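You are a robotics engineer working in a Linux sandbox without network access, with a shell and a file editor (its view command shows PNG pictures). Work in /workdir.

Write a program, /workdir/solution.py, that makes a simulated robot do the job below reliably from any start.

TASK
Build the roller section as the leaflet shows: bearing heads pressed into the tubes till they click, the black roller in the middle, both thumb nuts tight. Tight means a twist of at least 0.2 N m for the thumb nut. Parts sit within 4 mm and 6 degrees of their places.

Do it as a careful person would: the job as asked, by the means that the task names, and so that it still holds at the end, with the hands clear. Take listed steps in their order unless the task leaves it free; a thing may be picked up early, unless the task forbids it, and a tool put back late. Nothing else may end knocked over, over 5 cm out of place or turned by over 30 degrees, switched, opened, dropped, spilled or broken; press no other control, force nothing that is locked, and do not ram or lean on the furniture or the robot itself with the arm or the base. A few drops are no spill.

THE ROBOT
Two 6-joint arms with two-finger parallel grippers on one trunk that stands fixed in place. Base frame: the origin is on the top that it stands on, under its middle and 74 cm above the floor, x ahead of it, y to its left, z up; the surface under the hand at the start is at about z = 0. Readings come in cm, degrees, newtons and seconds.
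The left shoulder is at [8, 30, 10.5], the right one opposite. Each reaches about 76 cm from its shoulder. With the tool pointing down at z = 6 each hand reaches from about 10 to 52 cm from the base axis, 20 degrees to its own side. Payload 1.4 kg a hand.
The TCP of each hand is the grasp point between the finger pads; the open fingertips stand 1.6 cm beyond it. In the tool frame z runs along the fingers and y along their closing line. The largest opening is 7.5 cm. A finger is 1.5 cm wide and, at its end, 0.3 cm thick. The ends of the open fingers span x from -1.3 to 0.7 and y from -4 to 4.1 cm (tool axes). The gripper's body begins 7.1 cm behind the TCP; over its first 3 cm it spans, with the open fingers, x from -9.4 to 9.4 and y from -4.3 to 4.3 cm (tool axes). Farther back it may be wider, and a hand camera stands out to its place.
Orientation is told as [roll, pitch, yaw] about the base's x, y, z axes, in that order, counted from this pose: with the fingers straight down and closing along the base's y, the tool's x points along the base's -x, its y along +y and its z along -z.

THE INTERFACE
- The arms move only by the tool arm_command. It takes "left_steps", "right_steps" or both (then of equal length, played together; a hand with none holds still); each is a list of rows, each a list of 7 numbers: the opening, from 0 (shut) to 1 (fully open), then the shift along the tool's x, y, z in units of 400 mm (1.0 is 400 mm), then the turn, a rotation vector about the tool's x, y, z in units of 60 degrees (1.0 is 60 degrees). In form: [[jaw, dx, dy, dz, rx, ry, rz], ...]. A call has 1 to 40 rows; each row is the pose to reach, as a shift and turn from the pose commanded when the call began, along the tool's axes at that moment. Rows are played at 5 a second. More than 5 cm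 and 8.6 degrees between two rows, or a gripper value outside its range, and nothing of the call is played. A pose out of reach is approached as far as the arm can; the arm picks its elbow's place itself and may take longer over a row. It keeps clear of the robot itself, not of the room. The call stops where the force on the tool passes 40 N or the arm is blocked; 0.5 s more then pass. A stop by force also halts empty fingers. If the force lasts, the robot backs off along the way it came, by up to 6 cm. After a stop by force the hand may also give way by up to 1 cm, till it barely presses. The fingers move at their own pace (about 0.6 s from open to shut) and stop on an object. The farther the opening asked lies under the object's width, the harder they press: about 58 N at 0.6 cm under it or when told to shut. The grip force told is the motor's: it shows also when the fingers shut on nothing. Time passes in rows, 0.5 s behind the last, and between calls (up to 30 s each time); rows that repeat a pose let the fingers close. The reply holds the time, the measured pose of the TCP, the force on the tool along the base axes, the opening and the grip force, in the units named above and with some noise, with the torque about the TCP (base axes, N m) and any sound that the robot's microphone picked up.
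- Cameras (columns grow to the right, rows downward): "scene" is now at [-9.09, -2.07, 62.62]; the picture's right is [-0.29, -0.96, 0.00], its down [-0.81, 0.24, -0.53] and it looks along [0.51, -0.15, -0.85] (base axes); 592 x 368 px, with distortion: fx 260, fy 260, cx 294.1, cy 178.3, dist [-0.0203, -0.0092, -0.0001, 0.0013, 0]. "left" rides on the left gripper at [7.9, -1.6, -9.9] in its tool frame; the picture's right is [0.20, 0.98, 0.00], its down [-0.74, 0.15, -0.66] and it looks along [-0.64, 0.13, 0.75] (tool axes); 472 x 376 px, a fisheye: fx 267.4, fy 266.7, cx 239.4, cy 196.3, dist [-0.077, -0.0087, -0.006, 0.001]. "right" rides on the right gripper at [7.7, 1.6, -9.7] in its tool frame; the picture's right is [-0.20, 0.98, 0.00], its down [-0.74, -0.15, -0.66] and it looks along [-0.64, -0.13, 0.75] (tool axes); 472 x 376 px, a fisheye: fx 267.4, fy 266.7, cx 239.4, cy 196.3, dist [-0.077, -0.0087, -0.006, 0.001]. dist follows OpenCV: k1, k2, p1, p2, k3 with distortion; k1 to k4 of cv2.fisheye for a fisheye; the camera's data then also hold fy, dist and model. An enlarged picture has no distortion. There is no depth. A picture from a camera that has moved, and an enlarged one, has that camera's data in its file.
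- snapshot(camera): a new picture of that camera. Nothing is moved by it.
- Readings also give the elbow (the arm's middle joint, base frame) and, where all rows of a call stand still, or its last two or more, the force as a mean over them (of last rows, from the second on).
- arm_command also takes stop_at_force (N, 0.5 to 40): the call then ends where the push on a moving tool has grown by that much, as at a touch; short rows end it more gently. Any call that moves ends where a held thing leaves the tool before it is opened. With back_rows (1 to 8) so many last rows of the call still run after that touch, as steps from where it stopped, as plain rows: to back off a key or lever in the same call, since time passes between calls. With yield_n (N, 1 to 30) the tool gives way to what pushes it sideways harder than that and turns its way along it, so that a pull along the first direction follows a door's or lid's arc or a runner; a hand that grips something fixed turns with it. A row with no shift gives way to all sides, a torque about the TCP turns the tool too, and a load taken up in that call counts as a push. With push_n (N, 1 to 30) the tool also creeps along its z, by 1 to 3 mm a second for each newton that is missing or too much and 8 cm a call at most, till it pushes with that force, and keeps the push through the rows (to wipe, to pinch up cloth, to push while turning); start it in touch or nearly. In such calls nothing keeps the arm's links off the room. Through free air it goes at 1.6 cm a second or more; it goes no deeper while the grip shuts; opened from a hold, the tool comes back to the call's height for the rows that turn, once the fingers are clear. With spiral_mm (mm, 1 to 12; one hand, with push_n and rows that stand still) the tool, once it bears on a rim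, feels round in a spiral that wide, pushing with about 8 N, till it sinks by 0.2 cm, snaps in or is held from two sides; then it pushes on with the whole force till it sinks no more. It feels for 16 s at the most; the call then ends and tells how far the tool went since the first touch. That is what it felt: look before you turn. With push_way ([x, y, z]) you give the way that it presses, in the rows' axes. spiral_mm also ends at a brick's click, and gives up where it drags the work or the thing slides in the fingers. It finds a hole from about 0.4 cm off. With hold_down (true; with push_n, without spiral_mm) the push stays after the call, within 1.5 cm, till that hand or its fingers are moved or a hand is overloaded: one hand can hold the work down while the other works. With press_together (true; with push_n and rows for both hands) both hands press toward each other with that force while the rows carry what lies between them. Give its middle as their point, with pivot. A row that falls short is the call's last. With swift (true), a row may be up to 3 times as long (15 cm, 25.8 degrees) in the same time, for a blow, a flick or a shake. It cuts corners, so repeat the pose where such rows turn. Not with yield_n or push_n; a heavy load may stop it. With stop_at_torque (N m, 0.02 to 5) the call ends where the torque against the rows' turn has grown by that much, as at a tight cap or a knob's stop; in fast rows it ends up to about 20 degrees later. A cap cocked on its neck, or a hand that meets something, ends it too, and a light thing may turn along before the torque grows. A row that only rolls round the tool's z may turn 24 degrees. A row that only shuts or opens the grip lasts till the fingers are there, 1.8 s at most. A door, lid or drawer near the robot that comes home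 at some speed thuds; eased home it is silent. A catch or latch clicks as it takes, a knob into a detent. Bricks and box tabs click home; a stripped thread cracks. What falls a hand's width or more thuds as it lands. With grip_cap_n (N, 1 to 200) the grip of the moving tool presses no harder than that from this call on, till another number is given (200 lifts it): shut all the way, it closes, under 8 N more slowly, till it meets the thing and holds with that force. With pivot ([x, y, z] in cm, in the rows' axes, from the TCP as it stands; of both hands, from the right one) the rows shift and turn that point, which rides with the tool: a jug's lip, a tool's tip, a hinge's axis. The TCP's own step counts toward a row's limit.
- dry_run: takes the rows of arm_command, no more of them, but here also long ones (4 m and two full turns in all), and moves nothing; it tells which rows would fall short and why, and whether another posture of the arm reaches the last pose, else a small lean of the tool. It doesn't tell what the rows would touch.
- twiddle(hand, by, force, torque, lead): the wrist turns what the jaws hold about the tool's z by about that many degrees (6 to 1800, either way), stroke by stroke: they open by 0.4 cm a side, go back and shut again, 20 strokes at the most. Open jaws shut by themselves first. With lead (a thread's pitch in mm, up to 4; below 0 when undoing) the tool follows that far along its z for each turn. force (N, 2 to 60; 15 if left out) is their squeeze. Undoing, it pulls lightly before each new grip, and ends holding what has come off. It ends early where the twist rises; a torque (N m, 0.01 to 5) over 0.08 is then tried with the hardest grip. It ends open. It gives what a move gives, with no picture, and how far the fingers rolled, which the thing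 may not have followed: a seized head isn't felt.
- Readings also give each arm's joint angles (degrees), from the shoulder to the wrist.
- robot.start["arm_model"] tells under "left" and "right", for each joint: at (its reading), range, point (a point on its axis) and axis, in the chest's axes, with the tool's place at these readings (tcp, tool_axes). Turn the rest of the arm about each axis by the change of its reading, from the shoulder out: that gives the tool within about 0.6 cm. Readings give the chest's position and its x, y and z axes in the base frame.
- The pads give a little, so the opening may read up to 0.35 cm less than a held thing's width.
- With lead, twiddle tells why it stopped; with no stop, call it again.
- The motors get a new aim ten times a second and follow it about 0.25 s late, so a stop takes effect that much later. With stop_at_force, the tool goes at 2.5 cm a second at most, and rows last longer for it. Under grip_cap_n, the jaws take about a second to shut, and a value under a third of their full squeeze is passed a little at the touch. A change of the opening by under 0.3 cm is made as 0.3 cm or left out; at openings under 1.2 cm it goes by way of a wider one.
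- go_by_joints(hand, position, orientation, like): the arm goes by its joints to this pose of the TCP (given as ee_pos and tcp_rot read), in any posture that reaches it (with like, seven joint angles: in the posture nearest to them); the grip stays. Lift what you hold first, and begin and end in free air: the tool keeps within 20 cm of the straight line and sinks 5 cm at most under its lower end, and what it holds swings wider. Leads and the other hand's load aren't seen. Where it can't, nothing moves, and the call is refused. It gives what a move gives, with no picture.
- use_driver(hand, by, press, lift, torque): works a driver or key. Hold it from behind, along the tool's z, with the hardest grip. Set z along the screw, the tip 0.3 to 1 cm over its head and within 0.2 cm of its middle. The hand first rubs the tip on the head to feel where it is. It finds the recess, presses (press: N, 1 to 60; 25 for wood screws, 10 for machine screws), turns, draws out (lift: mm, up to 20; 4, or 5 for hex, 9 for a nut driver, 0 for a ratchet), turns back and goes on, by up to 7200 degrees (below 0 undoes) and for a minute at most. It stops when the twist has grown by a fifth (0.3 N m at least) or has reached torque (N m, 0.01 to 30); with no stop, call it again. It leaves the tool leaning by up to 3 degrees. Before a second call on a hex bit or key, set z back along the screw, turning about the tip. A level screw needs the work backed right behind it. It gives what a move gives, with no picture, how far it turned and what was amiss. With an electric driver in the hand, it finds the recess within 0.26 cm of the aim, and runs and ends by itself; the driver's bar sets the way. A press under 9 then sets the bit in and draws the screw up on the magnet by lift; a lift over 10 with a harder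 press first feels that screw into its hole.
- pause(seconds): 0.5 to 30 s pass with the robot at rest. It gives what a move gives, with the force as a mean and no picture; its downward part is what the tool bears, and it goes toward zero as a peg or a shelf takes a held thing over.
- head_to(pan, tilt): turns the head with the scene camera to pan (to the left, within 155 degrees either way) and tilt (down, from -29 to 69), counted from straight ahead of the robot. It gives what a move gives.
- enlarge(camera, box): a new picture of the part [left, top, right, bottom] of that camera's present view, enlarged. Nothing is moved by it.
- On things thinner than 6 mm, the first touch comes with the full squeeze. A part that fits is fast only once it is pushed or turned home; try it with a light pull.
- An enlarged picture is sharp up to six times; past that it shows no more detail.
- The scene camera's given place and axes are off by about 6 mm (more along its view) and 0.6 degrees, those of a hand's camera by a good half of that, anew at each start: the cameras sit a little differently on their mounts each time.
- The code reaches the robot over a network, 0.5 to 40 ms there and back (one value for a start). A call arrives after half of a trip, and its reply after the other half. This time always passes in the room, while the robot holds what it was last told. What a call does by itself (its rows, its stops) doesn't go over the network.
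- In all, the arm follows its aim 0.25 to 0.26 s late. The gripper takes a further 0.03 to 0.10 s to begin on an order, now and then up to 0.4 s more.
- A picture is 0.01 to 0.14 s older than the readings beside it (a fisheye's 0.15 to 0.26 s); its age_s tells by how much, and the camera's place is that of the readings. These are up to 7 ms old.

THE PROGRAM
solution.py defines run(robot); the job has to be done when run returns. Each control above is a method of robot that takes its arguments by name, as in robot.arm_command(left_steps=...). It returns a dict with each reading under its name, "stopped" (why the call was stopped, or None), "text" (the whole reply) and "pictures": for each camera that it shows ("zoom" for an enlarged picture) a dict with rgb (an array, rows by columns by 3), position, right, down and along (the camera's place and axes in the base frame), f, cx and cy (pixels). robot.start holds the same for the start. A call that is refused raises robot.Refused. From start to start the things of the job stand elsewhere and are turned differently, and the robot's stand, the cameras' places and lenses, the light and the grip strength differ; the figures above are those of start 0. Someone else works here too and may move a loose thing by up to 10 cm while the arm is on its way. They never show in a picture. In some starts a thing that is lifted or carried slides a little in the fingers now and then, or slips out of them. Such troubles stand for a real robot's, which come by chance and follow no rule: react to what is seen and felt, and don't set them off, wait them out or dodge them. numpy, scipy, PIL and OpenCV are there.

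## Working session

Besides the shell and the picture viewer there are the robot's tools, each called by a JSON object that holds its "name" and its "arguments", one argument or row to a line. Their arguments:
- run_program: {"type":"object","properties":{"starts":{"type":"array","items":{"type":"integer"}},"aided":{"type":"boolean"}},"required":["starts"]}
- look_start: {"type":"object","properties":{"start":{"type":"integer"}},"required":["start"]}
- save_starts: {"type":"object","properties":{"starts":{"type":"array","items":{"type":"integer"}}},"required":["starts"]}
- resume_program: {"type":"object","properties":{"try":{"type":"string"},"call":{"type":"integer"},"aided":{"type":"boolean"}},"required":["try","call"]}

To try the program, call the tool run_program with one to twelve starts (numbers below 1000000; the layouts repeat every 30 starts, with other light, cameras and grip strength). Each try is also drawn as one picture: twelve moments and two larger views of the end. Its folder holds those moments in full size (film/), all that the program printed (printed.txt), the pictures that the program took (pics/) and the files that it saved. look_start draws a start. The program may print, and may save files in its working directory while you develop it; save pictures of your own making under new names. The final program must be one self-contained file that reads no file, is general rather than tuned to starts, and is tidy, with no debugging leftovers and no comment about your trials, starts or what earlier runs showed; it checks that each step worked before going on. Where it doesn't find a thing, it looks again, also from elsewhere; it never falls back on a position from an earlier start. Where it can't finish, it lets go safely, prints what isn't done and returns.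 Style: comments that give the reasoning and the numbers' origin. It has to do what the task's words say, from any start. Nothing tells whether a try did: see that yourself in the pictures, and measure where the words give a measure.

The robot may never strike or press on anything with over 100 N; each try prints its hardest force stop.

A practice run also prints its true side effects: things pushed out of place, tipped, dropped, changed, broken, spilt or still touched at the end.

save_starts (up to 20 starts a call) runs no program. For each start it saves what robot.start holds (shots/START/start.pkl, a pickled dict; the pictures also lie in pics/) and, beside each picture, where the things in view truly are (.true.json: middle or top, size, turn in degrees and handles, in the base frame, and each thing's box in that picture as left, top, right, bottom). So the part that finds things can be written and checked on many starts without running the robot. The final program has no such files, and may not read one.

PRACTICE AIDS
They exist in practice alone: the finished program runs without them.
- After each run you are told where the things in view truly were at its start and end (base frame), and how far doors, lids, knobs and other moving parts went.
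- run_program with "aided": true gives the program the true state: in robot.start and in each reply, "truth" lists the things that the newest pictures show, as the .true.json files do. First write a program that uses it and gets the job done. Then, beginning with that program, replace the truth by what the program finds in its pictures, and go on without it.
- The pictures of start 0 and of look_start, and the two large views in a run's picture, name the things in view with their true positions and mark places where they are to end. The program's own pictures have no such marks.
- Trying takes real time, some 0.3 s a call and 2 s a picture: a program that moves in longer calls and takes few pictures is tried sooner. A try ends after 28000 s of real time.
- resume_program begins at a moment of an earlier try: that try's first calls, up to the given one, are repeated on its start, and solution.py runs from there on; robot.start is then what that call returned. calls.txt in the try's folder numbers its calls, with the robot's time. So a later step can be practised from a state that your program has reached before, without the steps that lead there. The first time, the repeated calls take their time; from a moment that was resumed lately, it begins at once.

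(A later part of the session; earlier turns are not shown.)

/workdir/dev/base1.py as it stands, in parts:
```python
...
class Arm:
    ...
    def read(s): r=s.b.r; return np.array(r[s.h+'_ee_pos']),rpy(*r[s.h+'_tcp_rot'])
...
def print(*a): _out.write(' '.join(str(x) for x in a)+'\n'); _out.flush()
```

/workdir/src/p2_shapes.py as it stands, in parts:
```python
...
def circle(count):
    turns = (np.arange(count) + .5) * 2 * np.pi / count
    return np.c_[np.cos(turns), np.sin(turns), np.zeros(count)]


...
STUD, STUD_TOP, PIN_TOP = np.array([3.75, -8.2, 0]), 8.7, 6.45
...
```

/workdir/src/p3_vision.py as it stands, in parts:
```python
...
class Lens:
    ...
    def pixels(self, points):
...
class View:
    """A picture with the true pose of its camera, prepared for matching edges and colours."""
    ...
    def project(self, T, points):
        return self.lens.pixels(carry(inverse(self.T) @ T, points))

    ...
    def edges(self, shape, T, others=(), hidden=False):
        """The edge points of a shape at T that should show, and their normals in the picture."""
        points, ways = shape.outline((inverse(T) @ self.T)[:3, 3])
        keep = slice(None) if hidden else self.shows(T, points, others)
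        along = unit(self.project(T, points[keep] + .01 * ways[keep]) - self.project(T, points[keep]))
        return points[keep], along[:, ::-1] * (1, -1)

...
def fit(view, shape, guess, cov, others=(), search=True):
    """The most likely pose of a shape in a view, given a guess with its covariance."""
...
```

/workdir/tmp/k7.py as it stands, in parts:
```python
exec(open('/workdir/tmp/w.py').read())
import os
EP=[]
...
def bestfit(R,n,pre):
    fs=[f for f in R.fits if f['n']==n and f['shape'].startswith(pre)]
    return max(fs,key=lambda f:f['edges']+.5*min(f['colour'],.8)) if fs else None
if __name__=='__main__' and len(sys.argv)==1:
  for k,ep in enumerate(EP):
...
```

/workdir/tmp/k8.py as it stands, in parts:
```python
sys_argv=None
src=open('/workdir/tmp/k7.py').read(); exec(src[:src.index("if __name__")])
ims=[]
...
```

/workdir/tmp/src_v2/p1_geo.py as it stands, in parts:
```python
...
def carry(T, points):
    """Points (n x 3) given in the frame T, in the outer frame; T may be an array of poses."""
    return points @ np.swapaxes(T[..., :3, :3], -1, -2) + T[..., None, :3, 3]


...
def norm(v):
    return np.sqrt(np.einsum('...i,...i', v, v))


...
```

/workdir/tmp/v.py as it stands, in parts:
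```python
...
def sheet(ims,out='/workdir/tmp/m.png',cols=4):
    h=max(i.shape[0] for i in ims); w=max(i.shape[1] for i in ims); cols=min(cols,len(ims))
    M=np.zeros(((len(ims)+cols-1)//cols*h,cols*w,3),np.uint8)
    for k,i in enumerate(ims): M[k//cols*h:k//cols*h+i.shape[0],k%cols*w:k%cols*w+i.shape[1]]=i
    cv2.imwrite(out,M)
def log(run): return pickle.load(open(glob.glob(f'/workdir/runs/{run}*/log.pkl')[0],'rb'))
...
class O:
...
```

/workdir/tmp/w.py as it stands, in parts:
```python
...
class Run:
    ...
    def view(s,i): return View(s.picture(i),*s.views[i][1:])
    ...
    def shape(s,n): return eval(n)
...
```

View /workdir/tmp/m.png

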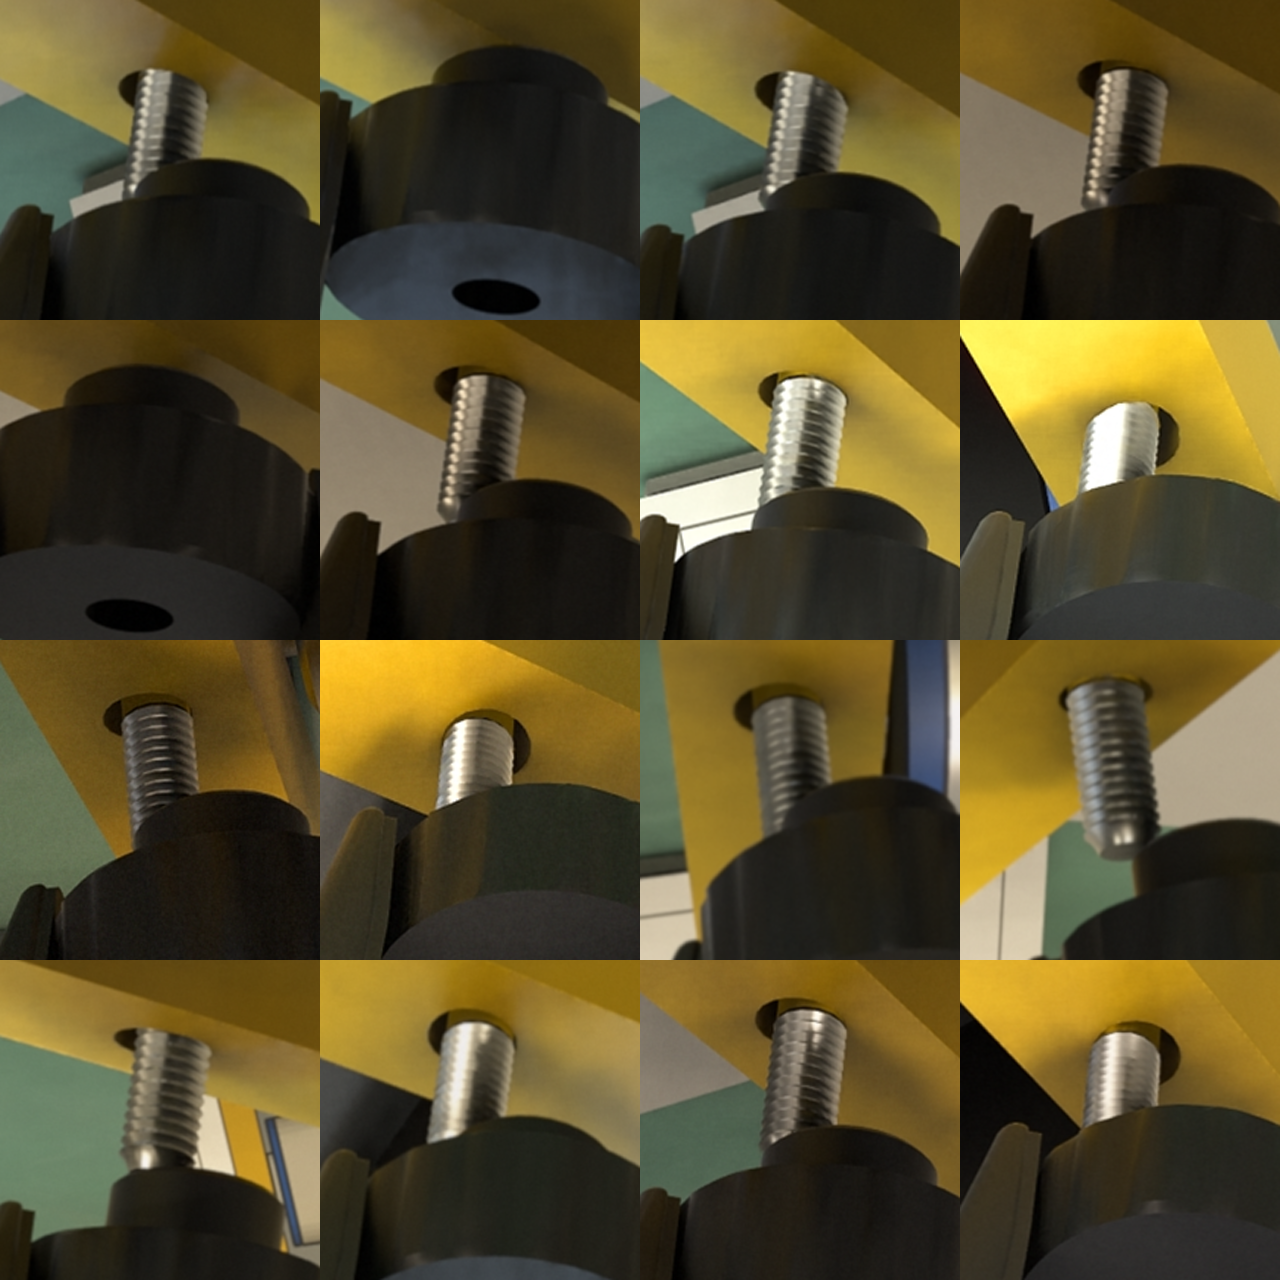

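```bash
cd /workdir; n=$(grep -n -m1 "side guide does not go" runs/028_start16/out.txt | cut -d: -f1); sed -n "$((n-190)),$((n+75))p" runs/028_start16/out.txt | grep -v "settle" | cut -c1-200 | head -120; grep -h "errors" runs/028_start16/out.txt
```

```text
[566|1039]   sight frame 0.79 0.93 101 [ 0.04 -0.03 -0.07] 0.16 err[  3.79 -27.81  -3.87] t0
[566|1039] pick right side guide [ 44.66 -36.83   2.46] 2.50 2.78 [ 0.98  0.   -3.58] [-0.98  0.   -0.17]
[569|1052]   sight side guide 0.97 1.00 138 [-0.01 -0.29  0.07] 0.18 err[0.25 0.09 0.13] t0
[573|1058]   took side guide 1.76 1.80 [ 0.01 -0.02 -0.02]
[576|1062]   sight side guide 0.87 1.00 89 [-0.01  0.15  0.19] 0.98 err[0.3  0.35 0.32] t6
[576|1062] hover right side guide 2.14 [33.03 -4.96  6.2 ] [-0.99  0.15 -0.  ] [ 0.19  0.   -0.98]
[579|1067]   sight side guide 0.91 0.93 89 [-0.    0.01 -0.  ] 0.07 err[0.41 0.35 0.12] t1
[579|1067]   sight frame 0.65 1.00 371 [ 0.26 -0.13  0.02] 0.23 err[0.54 0.32 0.11] t0
[585|1076]   sight side guide 0.94 1.00 92 [ 0.03 -0.11 -0.07] 0.59 err[0.28 0.43 0.03] t1
[585|1076]   sight frame 0.64 1.00 404 [-0.01  0.02  0.09] 0.19 err[0.29 0.48 0.18] t0
[593|1087]   sight side guide 0.86 1.00 92 [ 0. -0.  0.] 0.05 err[ 0.25  0.4  -0.04] t7
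[593|1087]   descent side guide [0.03 0.11 3.62 0.03 0.11 3.62 0.03 0.11 3.62 0.04 0.16 3.49] [0.9, 0.0, 6.9]
[596|1092]   sight side guide 0.92 1.00 92 [ 0.   -0.   -0.01] 0.05 err[0.32 0.45 0.06] t5
[596|1092]   sight frame 0.63 0.92 404 [0.04 0.09 0.01] 0.14 err[0.32 0.54 0.1 ] t0
[603|1102]   sight side guide 0.85 1.00 92 [ 0. -0. -0.] 0.11 err[0.25 0.41 0.05] t7
[603|1102]   descent side guide [-0.04  0.01  3.72 -0.04  0.01  3.72 -0.04  0.01  3.72 -0.04 -0.04  3.55] [0.4, -1.2, 6.7]
[606|1108]   sight side guide 0.88 1.00 92 [-0. -0.  0.] 0.04 err[0.32 0.34 0.07] t5
[606|1108]   sight frame 0.70 0.92 376 [ 0.06 -0.03  0.04] 0.19 err[0.34 0.41 0.13] t0
[611|1116]   sight side guide 0.85 1.00 92 [ 0. -0. -0.] 0.01 err[ 0.29  0.4  -0.04] t7
[611|1116]   descent side guide [ 0.02  0.02  3.72  0.02  0.02  3.72  0.02  0.02  3.72  0.01 -0.    3.58] [1.0, 0.3, 6.6]
[614|1122]   sight side guide 0.85 1.00 92 [ 0. -0. -0.] 0.02 err[0.26 0.43 0.05] t5
[614|1122]   sight frame 0.72 0.94 364 [ 0.09  0.11 -0.03] 0.22 err[0.37 0.55 0.06] t0
[623|1134]   sight side guide 0.88 1.00 92 [-0. -0. -0.] 0.03 err[ 0.23  0.45 -0.03] t7
[623|1134]   descent side guide [-0.1  -0.05  3.78 -0.1  -0.05  3.78 -0.1  -0.05  3.78 -0.09 -0.02  3.65] [0.7, -1.3, 6.9]
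[626|1139]   sight side guide 0.87 1.00 92 [ 0. -0. -0.] 0.07 err[0.29 0.45 0.06] t6
[626|1139]   sight frame 0.61 0.94 366 [ 0.15  0.17 -0.08] 0.28 err[0.43 0.6  0.01] t0
[635|1151]   sight side guide 0.88 1.00 92 [-0. -0. -0.] 0.07 err[ 0.22  0.38 -0.07] t8
[635|1151]   descent side guide [0.07 0.12 3.82 0.07 0.12 3.82 0.07 0.12 3.82 0.08 0.16 3.66] [1.4, 0.6, 6.9]
[638|1156]   sight side guide 0.90 1.00 92 [ 0. -0. -0.] 0.10 err[0.35 0.47 0.01] t6
[638|1156]   sight frame 0.70 0.94 373 [ 0.04 -0.    0.05] 0.38 err[0.33 0.42 0.14] t0
[643|1166]   sight side guide 0.89 1.00 92 [-0. -0.  0.] 0.04 err[ 0.3   0.38 -0.07] t8
[643|1166]   descent side guide [0.15 0.08 3.71 0.15 0.08 3.71 0.15 0.08 3.71 0.15 0.06 3.55] [1.1, 0.9, 6.1]
[646|1171]   sight side guide 0.91 1.00 92 [-0. -0. -0.] 0.12 err[0.28 0.36 0.04] t6
[646|1171]   sight frame 0.60 0.95 380 [0.06 0.04 0.02] 0.11 err[0.35 0.49 0.11] t0
[655|1182]   sight side guide 0.89 1.00 92 [ 0. -0. -0.] 0.17 err[ 0.31  0.4  -0.09] t7
[655|1182]   descent side guide [0.06 0.1  3.64 0.06 0.1  3.64 0.06 0.1  3.64 0.06 0.11 3.51] [0.9, -1.2, 11.6]
[658|1187]   sight side guide 0.89 1.00 92 [ 0. -0. -0.] 0.01 err[ 0.29  0.39 -0.03] t6
[658|1187]   sight frame 0.68 0.94 364 [ 0.11  0.17 -0.09] 0.22 err[ 0.39  0.61 -0.  ] t0
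[662|1194]   sight side guide 0.87 1.00 92 [ 0. -0.  0.] 0.01 err[0.27 0.41 0.05] t5
[662|1194]   sight frame 0.70 0.94 350 [ 0.12  0.1  -0.04] 0.23 err[0.4  0.54 0.05] t0
[671|1207]   sight side guide 0.89 1.00 92 [ 0. -0. -0.] 0.07 err[ 0.31  0.43 -0.02] t8
[671|1207]   descent side guide [0.06 0.08 3.79 0.06 0.08 3.79 0.06 0.08 3.79 0.06 0.09 3.67] [0.2, -0.6, 10.2]
[674|1212]   sight side guide 0.93 1.00 91 [-0.01  0.    0.01] 0.21 err[0.33 0.4  0.04] t6
[674|1212]   sight frame 0.73 0.86 353 [0.1  0.05 0.  ] 0.17 err[0.39 0.49 0.09] t0
[683|1224]   sight side guide 0.93 1.00 92 [-0. -0.  0.] 0.05 err[ 0.31  0.35 -0.03] t8
[683|1224]   descent side guide [0.01 0.17 3.78 0.01 0.17 3.78 0.01 0.17 3.78 0.02 0.18 3.6 ] [0.5, -0.2, 7.1]
[686|1229]   sight side guide 0.91 1.00 92 [ 0.01 -0.   -0.01] 0.22 err[0.3  0.37 0.  ] t6
[686|1229]   sight frame 0.71 0.97 363 [ 0.06  0.08 -0.01] 0.20 err[0.35 0.52 0.08] t0
[690|1237]   sight side guide 0.90 1.00 92 [-0.    0.    0.01] 0.07 err[ 0.3   0.47 -0.1 ] t8
[690|1237]   descent side guide [0.09 0.11 3.67 0.09 0.11 3.67 0.09 0.11 3.67 0.09 0.12 3.57] [0.6, -1.8, 10.4]
[693|1242]   sight side guide 0.91 1.00 92 [ 0.01 -0.   -0.01] 0.11 err[0.39 0.37 0.02] t6
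[693|1242]   sight frame 0.65 0.87 388 [ 0.04 -0.04  0.07] 0.26 err[0.33 0.38 0.16] t0
[698|1249]   sight side guide 0.93 1.00 92 [-0.01  0.    0.  ] 0.17 err[0.32 0.42 0.02] t6
[698|1249]   sight frame 0.63 1.00 387 [0.04 0.05 0.04] 0.14 err[0.33 0.5  0.13] t0
[702|1256]   sight side guide 0.91 1.00 92 [ 0.01 -0.   -0.01] 0.10 err[ 0.26  0.4  -0.03] t6
[702|1256]   descent side guide [0.11 0.14 2.15 0.11 0.14 2.15 0.11 0.14 2.15 0.11 0.15 2.1 ] [-0.3, 0.9, 0.6]
[703|1256]   sight side guide 0.92 1.00 92 [-0.01  0.    0.  ] 0.14 err[ 0.26  0.4  -0.02] t6
[703|1256]   sight frame 0.64 1.00 350 [0.03 0.06 0.01] 0.09 err[0.32 0.51 0.1 ] t0
[713|1271]   sight side guide 0.88 1.00 92 [ 0.   -0.   -0.01] 0.22 err[0.25 0.37 0.07] t6
[713|1271]   descent side guide [ 0.06 -0.14  1.43  0.06 -0.14  1.28] [2.9, 1.5, 3.3]
[716|1276]   sight side guide 0.93 1.00 92 [-0.  0.  0.] 0.12 err[0.26 0.41 0.01] t5
[716|1276]   sight frame 0.63 1.00 343 [0.04 0.1  0.07] 0.14 err[0.33 0.55 0.16] t0
[726|1290]   sight side guide 0.89 1.00 92 [-0.01 -0.    0.  ] 0.32 err[0.24 0.42 0.06] t5
[726|1290]   descent side guide [-0.04 -0.2   1.1  -0.06 -0.31  1.03] [1.7, 2.4, 2.6]
[729|1294]   sight side guide 0.89 1.00 92 [ 0. -0.  0.] 0.14 err[0.28 0.37 0.1 ] t4
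[729|1294]   sight frame 0.65 0.90 336 [0.08 0.06 0.1 ] 0.00 err[0.38 0.51 0.19] t0
[739|1309]   sight side guide 0.84 1.00 92 [-0.    0.01  0.01] 0.08 err[ 0.25  0.36 -0.04] t6
[739|1309]   descent side guide [-0.07 -0.12  1.09 -0.08 -0.18  1.01] [1.0, 3.1, 3.1]
[742|1314]   sight side guide 0.90 1.00 92 [-0.01  0.   -0.  ] 0.21 err[0.28 0.43 0.05] t5
[742|1314]   sight frame 0.66 0.92 316 [0.06 0.08 0.1 ] 0.09 err[0.35 0.53 0.19] t0
[752|1328]   sight side guide 0.94 1.00 92 [-0.01 -0.01  0.06] 0.84 err[0.22 0.42 0.08] t6
[752|1328]   descent side guide [-0.14 -0.11  1.35 -0.14 -0.09  1.39] [2.3, 2.0, 4.0]
[755|1332]   sight side guide 0.93 1.00 92 [ 0.   -0.    0.01] 0.04 err[0.25 0.45 0.06] t5
[755|1332]   sight frame 0.65 0.90 334 [0.01 0.03 0.09] 0.20 err[0.3  0.46 0.18] t0
[765|1346]   sight side guide 0.90 1.00 92 [-0.01  0.01  0.02] 0.41 err[ 0.28  0.38 -0.01] t7
[765|1346]   descent side guide [-0.02 -0.06  1.33 -0.02 -0.05  1.32] [2.3, 2.9, 5.1]
[768|1350]   sight side guide 0.85 1.00 92 [0.01 0.   0.01] 0.18 err[ 0.25  0.45 -0.02] t5
[768|1350]   sight frame 0.67 0.97 344 [0.01 0.1  0.04] 0.16 err[0.31 0.56 0.13] t0
[778|1363]   sight side guide 0.90 1.00 93 [-0.01 -0.02  0.06] 1.21 err[0.19 0.49 0.03] t6
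[778|1363]   descent side guide [-0.16 -0.05  1.29 -0.16 -0.05  1.44] [3.7, 1.9, 5.0]
[779|1366] SETBACK the side guide does not go into its place
[792|1376]   sight frame 0.64 0.86 862 [-0.07 -0.    0.15] 0.24 err[0.21 0.46 0.24] t0
[792|1376]   sight frame 0.83 0.86 80 [-0.48 -0.28  0.51] 2.19 err[ 9.43 35.05 -1.52] t0
[792|1376]   sight side guide 0.98 1.00 182 [-0.05  0.03  0.07] 0.43 err[0.17 0.45 0.17] t0
[792|1376]   sight thumb nut 0.91 1.00 81 [-0.1  -0.04  0.06] 0.25 err[0.37 0.49 0.09] t0
[792|1376]   sight thumb nut 0.78 0.85 81 [0.01 0.02 0.  ] 0.42 err[0.37 0.58 0.02] t0
[792|1376]   sight frame 0.88 0.96 108 [-0.02  0.01 -0.05] 0.14 err[ 3.78 27.32 -3.85] t0
[792|1376]   sight frame 0.78 0.94 98 [ 0.05 -0.03 -0.08] 0.16 err[  3.8  -27.81  -3.88] t0
[792|1376] hover right side guide 2.76 [33.03 -4.96  6.2 ] [-0.99  0.15 -0.  ] [ 0.23  0.07 -0.97]
[795|1386]   sight side guide 0.89 1.00 93 [0.01 0.   0.01] 0.32 err[0.34 0.34 0.06] t6
[795|1386]   sight frame 0.67 0.94 372 [ 0.15  0.12 -0.07] 0.24 err[0.43 0.56 0.02] t0
[801|1394]   sight side guide 0.88 1.00 93 [ 0. -0. -0.] 0.02 err[0.28 0.36 0.1 ] t6
[801|1394]   sight frame 0.69 0.97 363 [0.11 0.04 0.01] 0.21 err[0.39 0.48 0.1 ] t0
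[807|1404]   sight side guide 0.89 1.00 93 [ 0.  0. -0.] 0.01 err[ 0.27  0.42 -0.08] t8
[807|1404]   descent side guide [0.09 0.08 3.72 0.09 0.08 3.72 0.09 0.08 3.72 0.09 0.07 3.54] [0.2, -0.7, 6.8]
[810|1409]   sight side guide 0.91 1.00 93 [ 0. -0. -0.] 0.03 err[0.35 0.35 0.05] t6
[810|1409]   sight frame 0.65 0.87 386 [-0.01 -0.15  0.08] 0.85 err[0.27 0.22 0.17] t0
[818|1420]   sight side guide 0.89 1.00 93 [-0.   -0.    0.01] 0.03 err[0.38 0.36 0.08] t7
[818|1420]   descent side guide [-0.07  0.06  2.12 -0.07  0.06  2.12 -0.07  0.06  2.12 -0.07  0.08  2.12] [1.7, 0.2, 1.0]
[819|1420]   sight side guide 0.89 1.00 93 [-0.  0. -0.] 0.03 err[0.38 0.36 0.08] t7
[819|1420]   sight frame 0.65 0.97 346 [ 0.07 -0.    0.07] 0.20 err[0.36 0.46 0.16] t0
[829|1435]   sight side guide 0.90 1.00 93 [-0.    0.   -0.01] 0.07 err[0.29 0.4  0.  ] t6
[829|1435]   descent side guide [-0.02 -0.13  1.18 -0.03 -0.22  1.02] [1.5, 2.0, 2.0]
[832|1440]   sight side guide 0.92 1.00 93 [0.   0.   0.01] 0.04 err[0.32 0.42 0.03] t5
[832|1440]   sight frame 0.61 0.92 348 [0.06 0.09 0.05] 0.10 err[0.35 0.54 0.14] t0
[842|1454]   sight side guide 0.90 1.00 93 [-0.   -0.   -0.02] 0.16 err[0.31 0.46 0.04] t6
[842|1454]   descent side guide [-0.02 -0.17  1.26 -0.03 -0.2   1.1 ] [1.0, 0.7, 3.8]
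[845|1459]   sight side guide 0.92 1.00 93 [0.   0.   0.02] 0.18 err[0.33 0.4  0.03] t5
[845|1459]   sight frame 0.62 0.92 353 [0.04 0.11 0.06] 0.15 err[0.33 0.56 0.15] t0
[855|1473]   sight side guide 0.88 1.00 93 [-0.   -0.   -0.02] 0.14 err[ 0.35  0.35 -0.02] t6
[855|1473]   descent side guide [ 0.06 -0.23  1.2   0.07 -0.22  1.  ] [1.2, 2.5, 3.7]
[858|1478]   sight side guide 0.93 1.00 93 [0.   0.   0.02] 0.13 err[0.29 0.38 0.06] t5
[858|1478]   sight frame 0.62 0.97 332 [0.02 0.09 0.01] 0.09 err[0.31 0.54 0.1 ] t0
[868|1492]   sight side guide 0.90 1.00 93 [-0.01 -0.    0.07] 1.00 err[ 0.3   0.37 -0.05] t6
[38|83] errors left [-0.93  0.01  0.22  1.24  3.49 -1.69  1.02  0.23 -0.12 -0.13 -0.72 -0.    0.03 -0.14  0.35 -0.13  0.36  0.23] 0.61
[71|137] errors right [ 0.27  0.57  0.26  1.1  -1.1   1.8   1.06  0.35 -0.09 -0.16 -1.18  0.    0.13 -0.34 -0.35 -0.24  0.16  0.12] 0.81
```

```bash
cd /workdir; for d in runs/028_*; do echo "$d: $(grep -h "descent\|hover.*guide" $d/out.txt | sed -E 's/.*descent (.)[a-z]* (.)[a-z]* \[ *(-?[0-9.]+) +(-?[0-9.]+) +(-?[0-9.]+).*/\1\2\5/; s/.*hover (.).*/|\1/' | grep -v tn | head -70 | tr '\n' ' ' )"; done | cut -c1-600
```

```text
runs/028_start1: 
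runs/028_start10: bh0.24 bh0.21 st0.01 bh0.16 bh0.29 bt1.8 bt-0.09 bh0.18 bh0.22 st0.04 |r sg1.97 sg1.25 sg0.52 |r sg2.91 sg1.92 sg0.16 
runs/028_start11: bh0.21 bh0.82 bh0.26 st-0.21 bh0.2 bh0.25 bt-0.04 bh0.22 bh0.21 st-0.07 |r sg3.64 sg3.66 sg3.6 sg3.66 sg3.28 sg3.56 sg3.57 sg3.67 sg3.65 sg2.58 sg2.23 sg1.04 sg0.23 |r sg1.99 sg0.15 
runs/028_start12: bh0.11 bh0.17 st-0.29 bh0.25 bh0.46 bt0.06 bh0.16 bh0.33 st1.49 st-0.71 |r sg2.07 sg0.08 |r sg1.91 sg0.28 
runs/028_start15: bh0.13 bh0.24 st0.02 bh0.35 bh0.25 bt-0.24 bh0.14 bh0.2 st-0.05 st1.11 st0.03 |r |r sg2. sg-0.03 |r sg1.71 sg0.18 
runs/028_start16: bh0.27 bh0.29 st-0.12 bh0.2 bh0.22 bt-0.19 bh0.22 bh0.51 st-0.22 |r sg3.62 sg3.72 sg3.72 sg3.78 sg3.82 sg3.71 sg3.64 sg3.79 sg3.78 sg3.67 sg2.15 sg1.43 sg1.1 sg1.09 sg1.35 sg1.33 sg1.29 |r sg3.72 sg2.12 sg1.18 sg1.26 sg1.2 sg1.43 sg1.25 sg1.16 |r sg3.68 sg3.68 sg3.64 sg3.63 sg3.65 sg2.04 sg1.41 sg1.24 sg1.1 sg1.14 sg1.04 sg1.36 |r sg3.63 sg2.07 sg1.31 sg1.39 sg1.05 sg1.25 sg1.42 sg1.45 |r sg3.58 sg3.7 sg3.65 sg3.72 sg3.61 sg3.54 sg3.52 sg3.66 sg3.66 sg3.79 sg2.25 
runs/028_start19: bh0.14 bh0.26 st-0.07 bh0.18 bh0.2 bt-0.09 bh1.34 bh0.34 bh0.23 st0.11 st-0.14 |r sg1.89 sg0.08 |r sg1.85 sg-0.01 
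runs/028_start3: bh0.16 bh0.17 st-0.14 bh0.18 bh0.22 bt1.77 bt1.74 bt1.73 bt1.89 bt0.91 bt1.7 bt0.46 bt0.06 bt0.07 bt-0.11 bh0.16 
runs/028_start4: bh0.22 bh0.19 st-0.1 bh0.25 bh0.26 bt1.75 bt1.84 bt0.1 bh0.26 
runs/028_start6: bh0.28 bh0.28 st1.6 st1.87 st-0.06 bh0.16 bh0.21 bt-0.36 bh1.36 
runs/028_start7: bh0.26 bh0.24 st-0.03 bh0.17 bh0.28 bt0.85 bt1.65 bt-0.12 bh0.16 bh0.2 st-0.09 |r sg1.76 sg0.3 |r sg3.48 sg3.57 sg3.56 sg2.05 sg-0.08 
runs/028_start9: bh0.19 bh0.26 st0.08 bh0.21 bh0.21 bt-0.07 bh0.16 bh0.24 st-0.15 |r sg2.01 sg0.05 |r sg1.84 sg0. 
```

```bash
cd /workdir; python - <<'E'
exec(open('/workdir/tmp/w.py').read())
R=Run('028_start16')
for n in (569,576,579,585,593,596,603,702,713,726):
    g=[t for t in R.log[n][2]['truth'] if t['name']=='side guide']; f=[f for f in R.fits if f['n']==n and f['shape']=='GUIDE'][-1]
    g=min(g,key=lambda t:norm(np.array(t['centre'])-f['T'][:3,3])); r=R.log[n][2]
    print(n,g['centre'],g['yaw'],g['tilt'],g['foot_top_z'],'fit',f['T'][:3,3],'x',f['T'][:3,0],'z',f['T'][:3,2], R.log[n-1][2].get('right_grip_width'))
E
cat > tmp/k6.py <<'E'
exec(open('/workdir/tmp/w.py').read())
R=Run(sys.argv[1]); ims=[]
for n in map(int,sys.argv[2:]):
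    fs=[f for f in R.fits if f['n']==n]; v=R.view(fs[0]['view']); im=np.ascontiguousarray(v.rgb[...,::-1].copy()); k=800/im.shape[1]; im=cv2.resize(im,None,fx=k,fy=k,interpolation=cv2.INTER_CUBIC)
    done=set()
    for f in fs:
        if f['shape'] in done: continue
        done.add(f['shape'])
        for p in v.project(f['T'],v.edges(R.shape(f['shape']),f['T'],[O(R.shape(a),T) for a,T in f['others'] if a])[0]): cv2.circle(im,(int((p[0]+.5)*k),int((p[1]+.5)*k)),1,(255,0,255) if len(done)==1 else (0,0,255),-1)
    ims.append(im)
sheet(ims,cols=2)
E
python tmp/k6.py 028_start16 585 593 596 726
```

```text
569 [44.4, -37.2, 2.4] 75.0 0 [1.2, 3.6] fit [ 44.65 -37.11   2.53] x [0.02 0.09 1.  ] z [-0.97  0.26 -0.01] 5.26
576 [44.2, -37.3, 6.5] 75.0 6 [5.1, 7.9] fit [ 44.49 -36.95   6.82] x [0.05 0.11 0.99] z [-0.96  0.27  0.02] 1.76
579 [32.2, -5.0, 10.5] 82.0 1 [9.1, 11.8] fit [32.61 -4.65 10.62] x [ 0.01 -0.02  1.  ] z [-0.99  0.15  0.02] 1.76
585 [33.0, -5.6, 10.2] 81.0 1 [8.9, 11.5] fit [33.28 -5.17 10.23] x [0.   0.07 1.  ] z [-0.99  0.16 -0.01] 1.76
593 [32.7, -5.2, 9.9] 80.0 7 [8.4, 11.4] fit [32.95 -4.8   9.86] x [-0.02 -0.02  1.  ] z [-0.99  0.17 -0.02] 1.76
596 [32.7, -5.4, 10.6] 81.0 5 [9.3, 11.9] fit [33.02 -4.95 10.66] x [-0.  0.  1.] z [-0.99  0.16 -0.  ] 1.76
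603 [32.7, -5.3, 9.8] 82.0 7 [8.3, 11.4] fit [32.95 -4.89  9.85] x [-0.03 -0.02  1.  ] z [-0.99  0.15 -0.03] 1.76
702 [32.8, -5.5, 8.4] 81.0 6 [7.0, 9.7] fit [33.06 -5.1   8.37] x [-0.01 -0.    1.  ] z [-0.99  0.16 -0.01] 1.74
713 [32.8, -5.4, 7.5] 81.0 6 [6.0, 9.0] fit [33.05 -5.03  7.57] x [-0.02 -0.    1.  ] z [-0.99  0.16 -0.02] 1.74
726 [32.7, -5.5, 7.3] 82.0 5 [5.9, 8.8] fit [32.94 -5.08  7.36] x [-0.01  0.01  1.  ] z [-0.99  0.15 -0.01] 1.76
```

View /workdir/tmp/m.png

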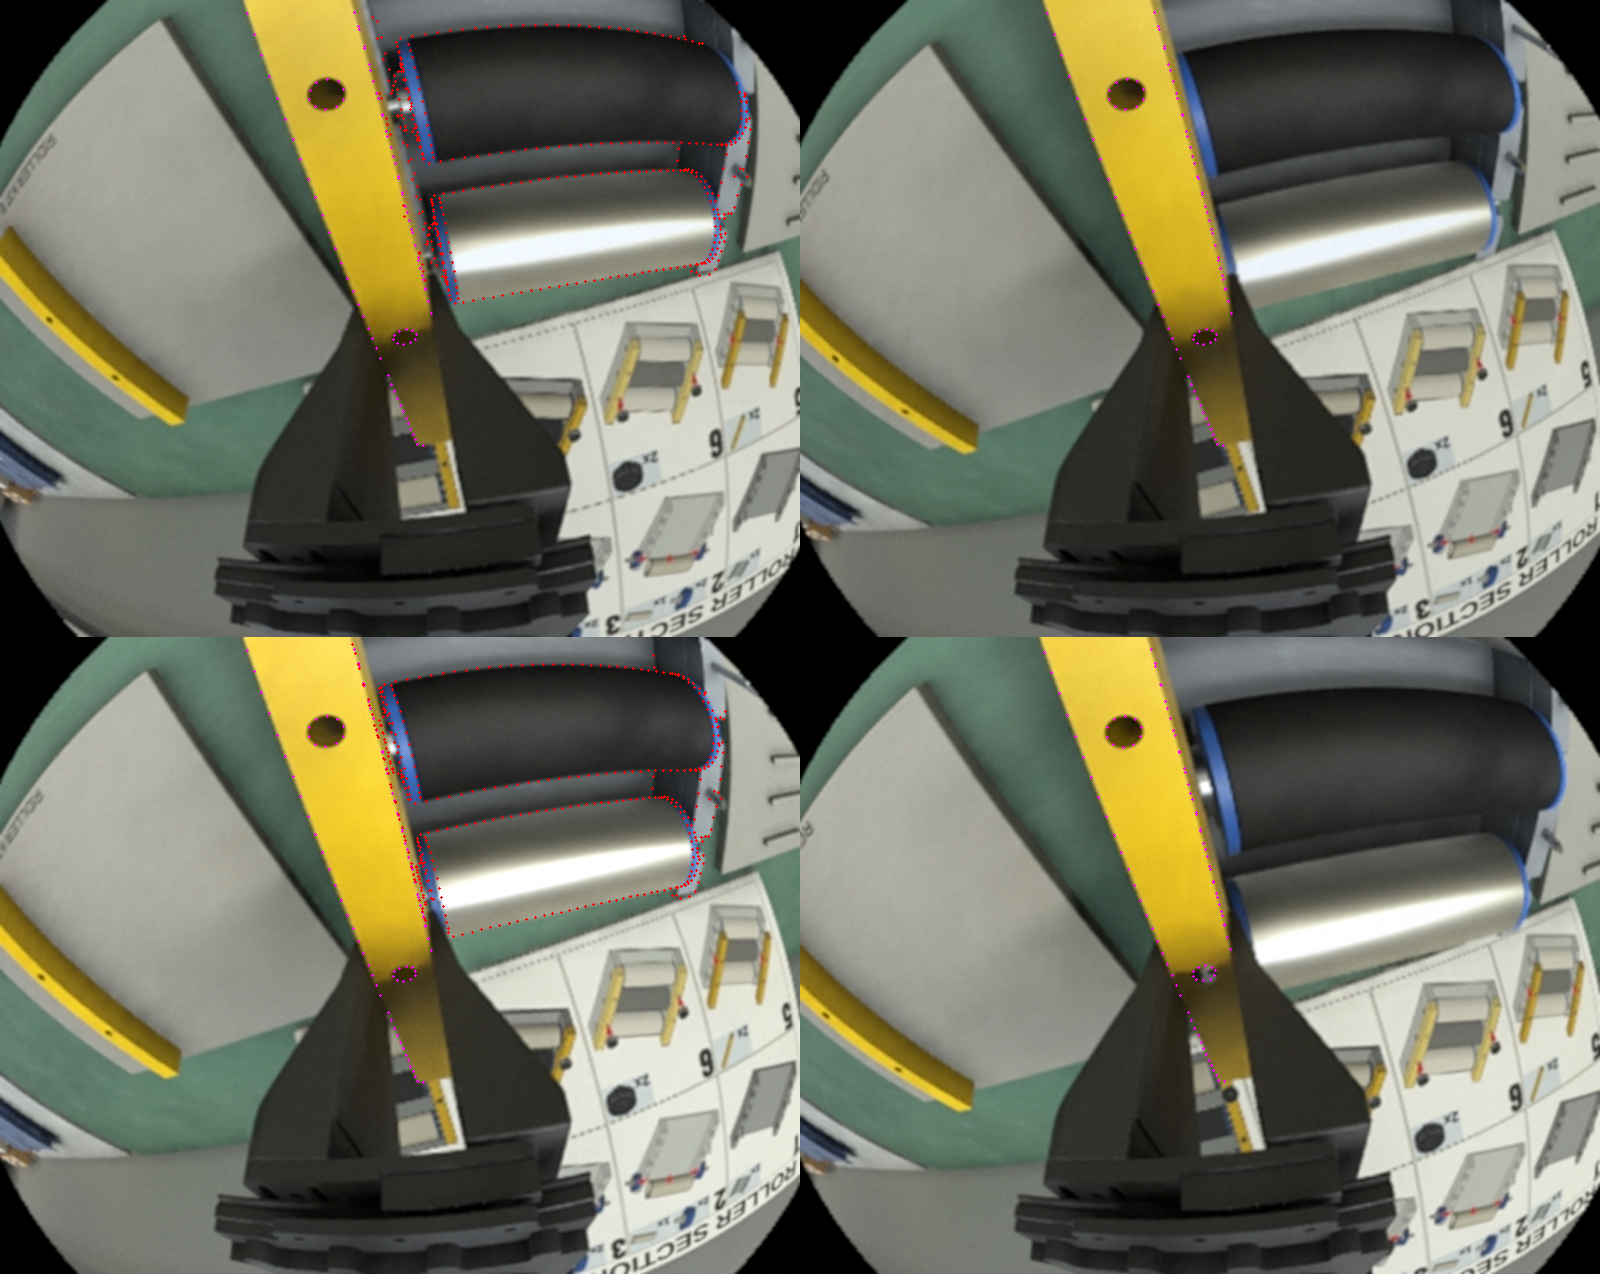

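```bash
cd /workdir; cat > tmp/k9.py <<'E'
src=open('/workdir/tmp/k7.py').read(); exec(src[:src.index("if __name__")])
def regrad(v,g):
    planes=cv2.GaussianBlur((v.rgb.astype(np.float32)/255)**g,(0,0),.8); v.lx,v.ly=(cv2.Sobel(planes,cv2.CV_32F,i,1-i)/8 for i in (1,0))
_off=View.offsets
def offsets(s,pixels,normals,reach):
    f=_off(s,pixels,normals,reach)
    if not hasattr(s,'lx'): return f
    steps=np.arange(-2,2.1,.25); where=(pixels[:,None]+(np.where(f<90,f,0)[:,None]+steps)[...,None]*normals[:,None]).astype(np.float32)
    dx,dy=(cv2.remap(d,where,None,cv2.INTER_CUBIC) for d in (s.lx,s.ly)); nx,ny=normals.T[:,:,None,None]; a=norm(dx*nx+dy*ny)
    w=(a/a.max(1,keepdims=True))**8
    return np.where(f<90,f+(w*steps).sum(1)/w.sum(1),99)
View.offsets=offsets
out={}
for k,ep in enumerate(EP):
    if not ep['touch'] or ep.get('bad'): continue
    R=Run(ep['run']); n=ep['touch'][-1][0]; prev=ep['touch'][-2][0]; n0=prev
    z=bestfit(R,n0,'NUT'); ns=[f['n'] for f in R.fits if prev<f['n']<n and f['shape'].startswith('ASM')]
    w=bestfit(R,ns[-1],'NUT'); fr=bestfit(R,ns[-1],'ASM'); last=bestfit(R,n,'NUT'); vs=[R.view(f['view']) for f in (z,w,last)]; line=ep['run'][4:]
    for g in (0,1,1.6,2.2):
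        Ts=[]
        for v,f in zip(vs+vs[1:2],(z,w,last,fr)):
            if g: regrad(v,g)
            Ts.append(fit(v,R.shape(f['shape']),f['T'],4*f['cov'],[O(R.shape(a),T) for a,T in f['others'] if a],search=False).T)
        d=[norm(T[:3,3]-v.T[:3,3]) for T,v in zip(Ts,vs)]; stud=Ts[2][:3,3]
        S=min((carry(Ts[3],(s*STUD+STUD_TOP*Z)[None])[0] for s in (1,-1)),key=lambda p:norm(p-stud))
        line+=f' | {d[0]:.2f} {d[1]-d[0]:+.2f} z{Ts[0][2,3]:.2f} {(S-stud)[:2]} {S[2]:.2f}'
    print(line,f'zoom {vs[0].lens.focal[0]/267:.1f}')
E
python tmp/k9.py
```

```text
start10 | 14.26 +0.22 z8.68 [-0.13  0.05] 8.91 | 14.27 +0.22 z8.68 [-0.15  0.04] 8.92 | 14.26 +0.11 z8.68 [-0.15  0.06] 8.94 | 14.25 +0.03 z8.69 [-0.14  0.07] 8.96 zoom 4.4
start11 | 14.33 +0.20 z8.66 [-0.07  0.09] 8.99 | 14.33 +0.19 z8.66 [-0.07  0.09] 9.00 | 14.31 +0.04 z8.66 [-0.06  0.08] 9.00 | 14.27 -0.02 z8.68 [-0.05  0.07] 9.00 zoom 4.5
start12 | 14.85 +0.16 z8.70 [-0.18  0.04] 8.95 | 14.83 +0.17 z8.70 [-0.17  0.03] 8.95 | 14.82 +0.10 z8.71 [-0.17  0.03] 8.95 | 14.82 +0.02 z8.71 [-0.17  0.02] 8.95 zoom 4.7
start12 | 15.14 -0.06 z8.74 [-0.02 -0.09] 8.77 | 15.13 -0.03 z8.75 [-0.01 -0.1 ] 8.78 | 15.13 -0.08 z8.75 [-0.02 -0.1 ] 8.77 | 15.12 -0.11 z8.76 [-0.02 -0.1 ] 8.77 zoom 4.6
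start15 | 13.95 +0.21 z8.75 [-0.15  0.02] 8.86 | 13.96 +0.21 z8.75 [-0.17  0.  ] 8.92 | 13.94 +0.14 z8.75 [-0.16 -0.  ] 8.90 | 13.93 +0.08 z8.75 [-0.12  0.01] 8.87 zoom 4.4
start15 | 14.29 +0.03 z8.70 [-0.03 -0.07] 8.74 | 14.27 +0.07 z8.72 [-0.02 -0.05] 8.76 | 14.26 +0.03 z8.73 [-0.02 -0.04] 8.75 | 14.27 -0.00 z8.72 [-0.02 -0.03] 8.75 zoom 4.3
start19 | 13.29 +0.18 z8.72 [-0.17 -0.1 ] 8.79 | 13.29 +0.19 z8.73 [-0.18 -0.1 ] 8.78 | 13.27 +0.07 z8.73 [-0.17 -0.1 ] 8.76 | 13.25 -0.01 z8.74 [-0.16 -0.1 ] 8.74 zoom 4.0
start19 | 13.28 +0.20 z8.65 [ 0.07 -0.08] 8.76 | 13.28 +0.20 z8.65 [ 0.07 -0.08] 8.77 | 13.25 +0.06 z8.66 [ 0.08 -0.08] 8.78 | 13.23 -0.08 z8.66 [ 0.1  -0.07] 8.79 zoom 4.2
start7 | 14.31 +0.43 z8.69 [ 0.13 -0.38] 8.70 | 14.31 +0.41 z8.69 [ 0.14 -0.39] 8.70 | 14.28 +0.24 z8.70 [ 0.15 -0.39] 8.70 | 14.26 +0.14 z8.70 [ 0.15 -0.4 ] 8.71 zoom 4.6
start7 | 14.72 +0.12 z8.72 [-0.09 -0.  ] 8.80 | 14.73 +0.12 z8.72 [-0.07 -0.01] 8.79 | 14.73 +0.08 z8.72 [-0.1  0. ] 8.80 | 14.72 +0.07 z8.72 [-0.09 -0.01] 8.80 zoom 4.5
start9 | 13.90 +0.18 z8.66 [-0.13  0.03] 8.81 | 13.90 +0.18 z8.66 [-0.12  0.03] 8.81 | 13.88 +0.11 z8.66 [-0.11  0.02] 8.81 | 13.88 +0.06 z8.67 [-0.1   0.02] 8.82 zoom 4.4
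start9 | 14.04 +0.10 z8.72 [0.04 0.03] 8.68 | 14.05 +0.09 z8.71 [0.05 0.02] 8.68 | 14.04 +0.05 z8.72 [0.05 0.01] 8.67 | 14.02 +0.04 z8.73 [0.04 0.01] 8.66 zoom 4.3
```

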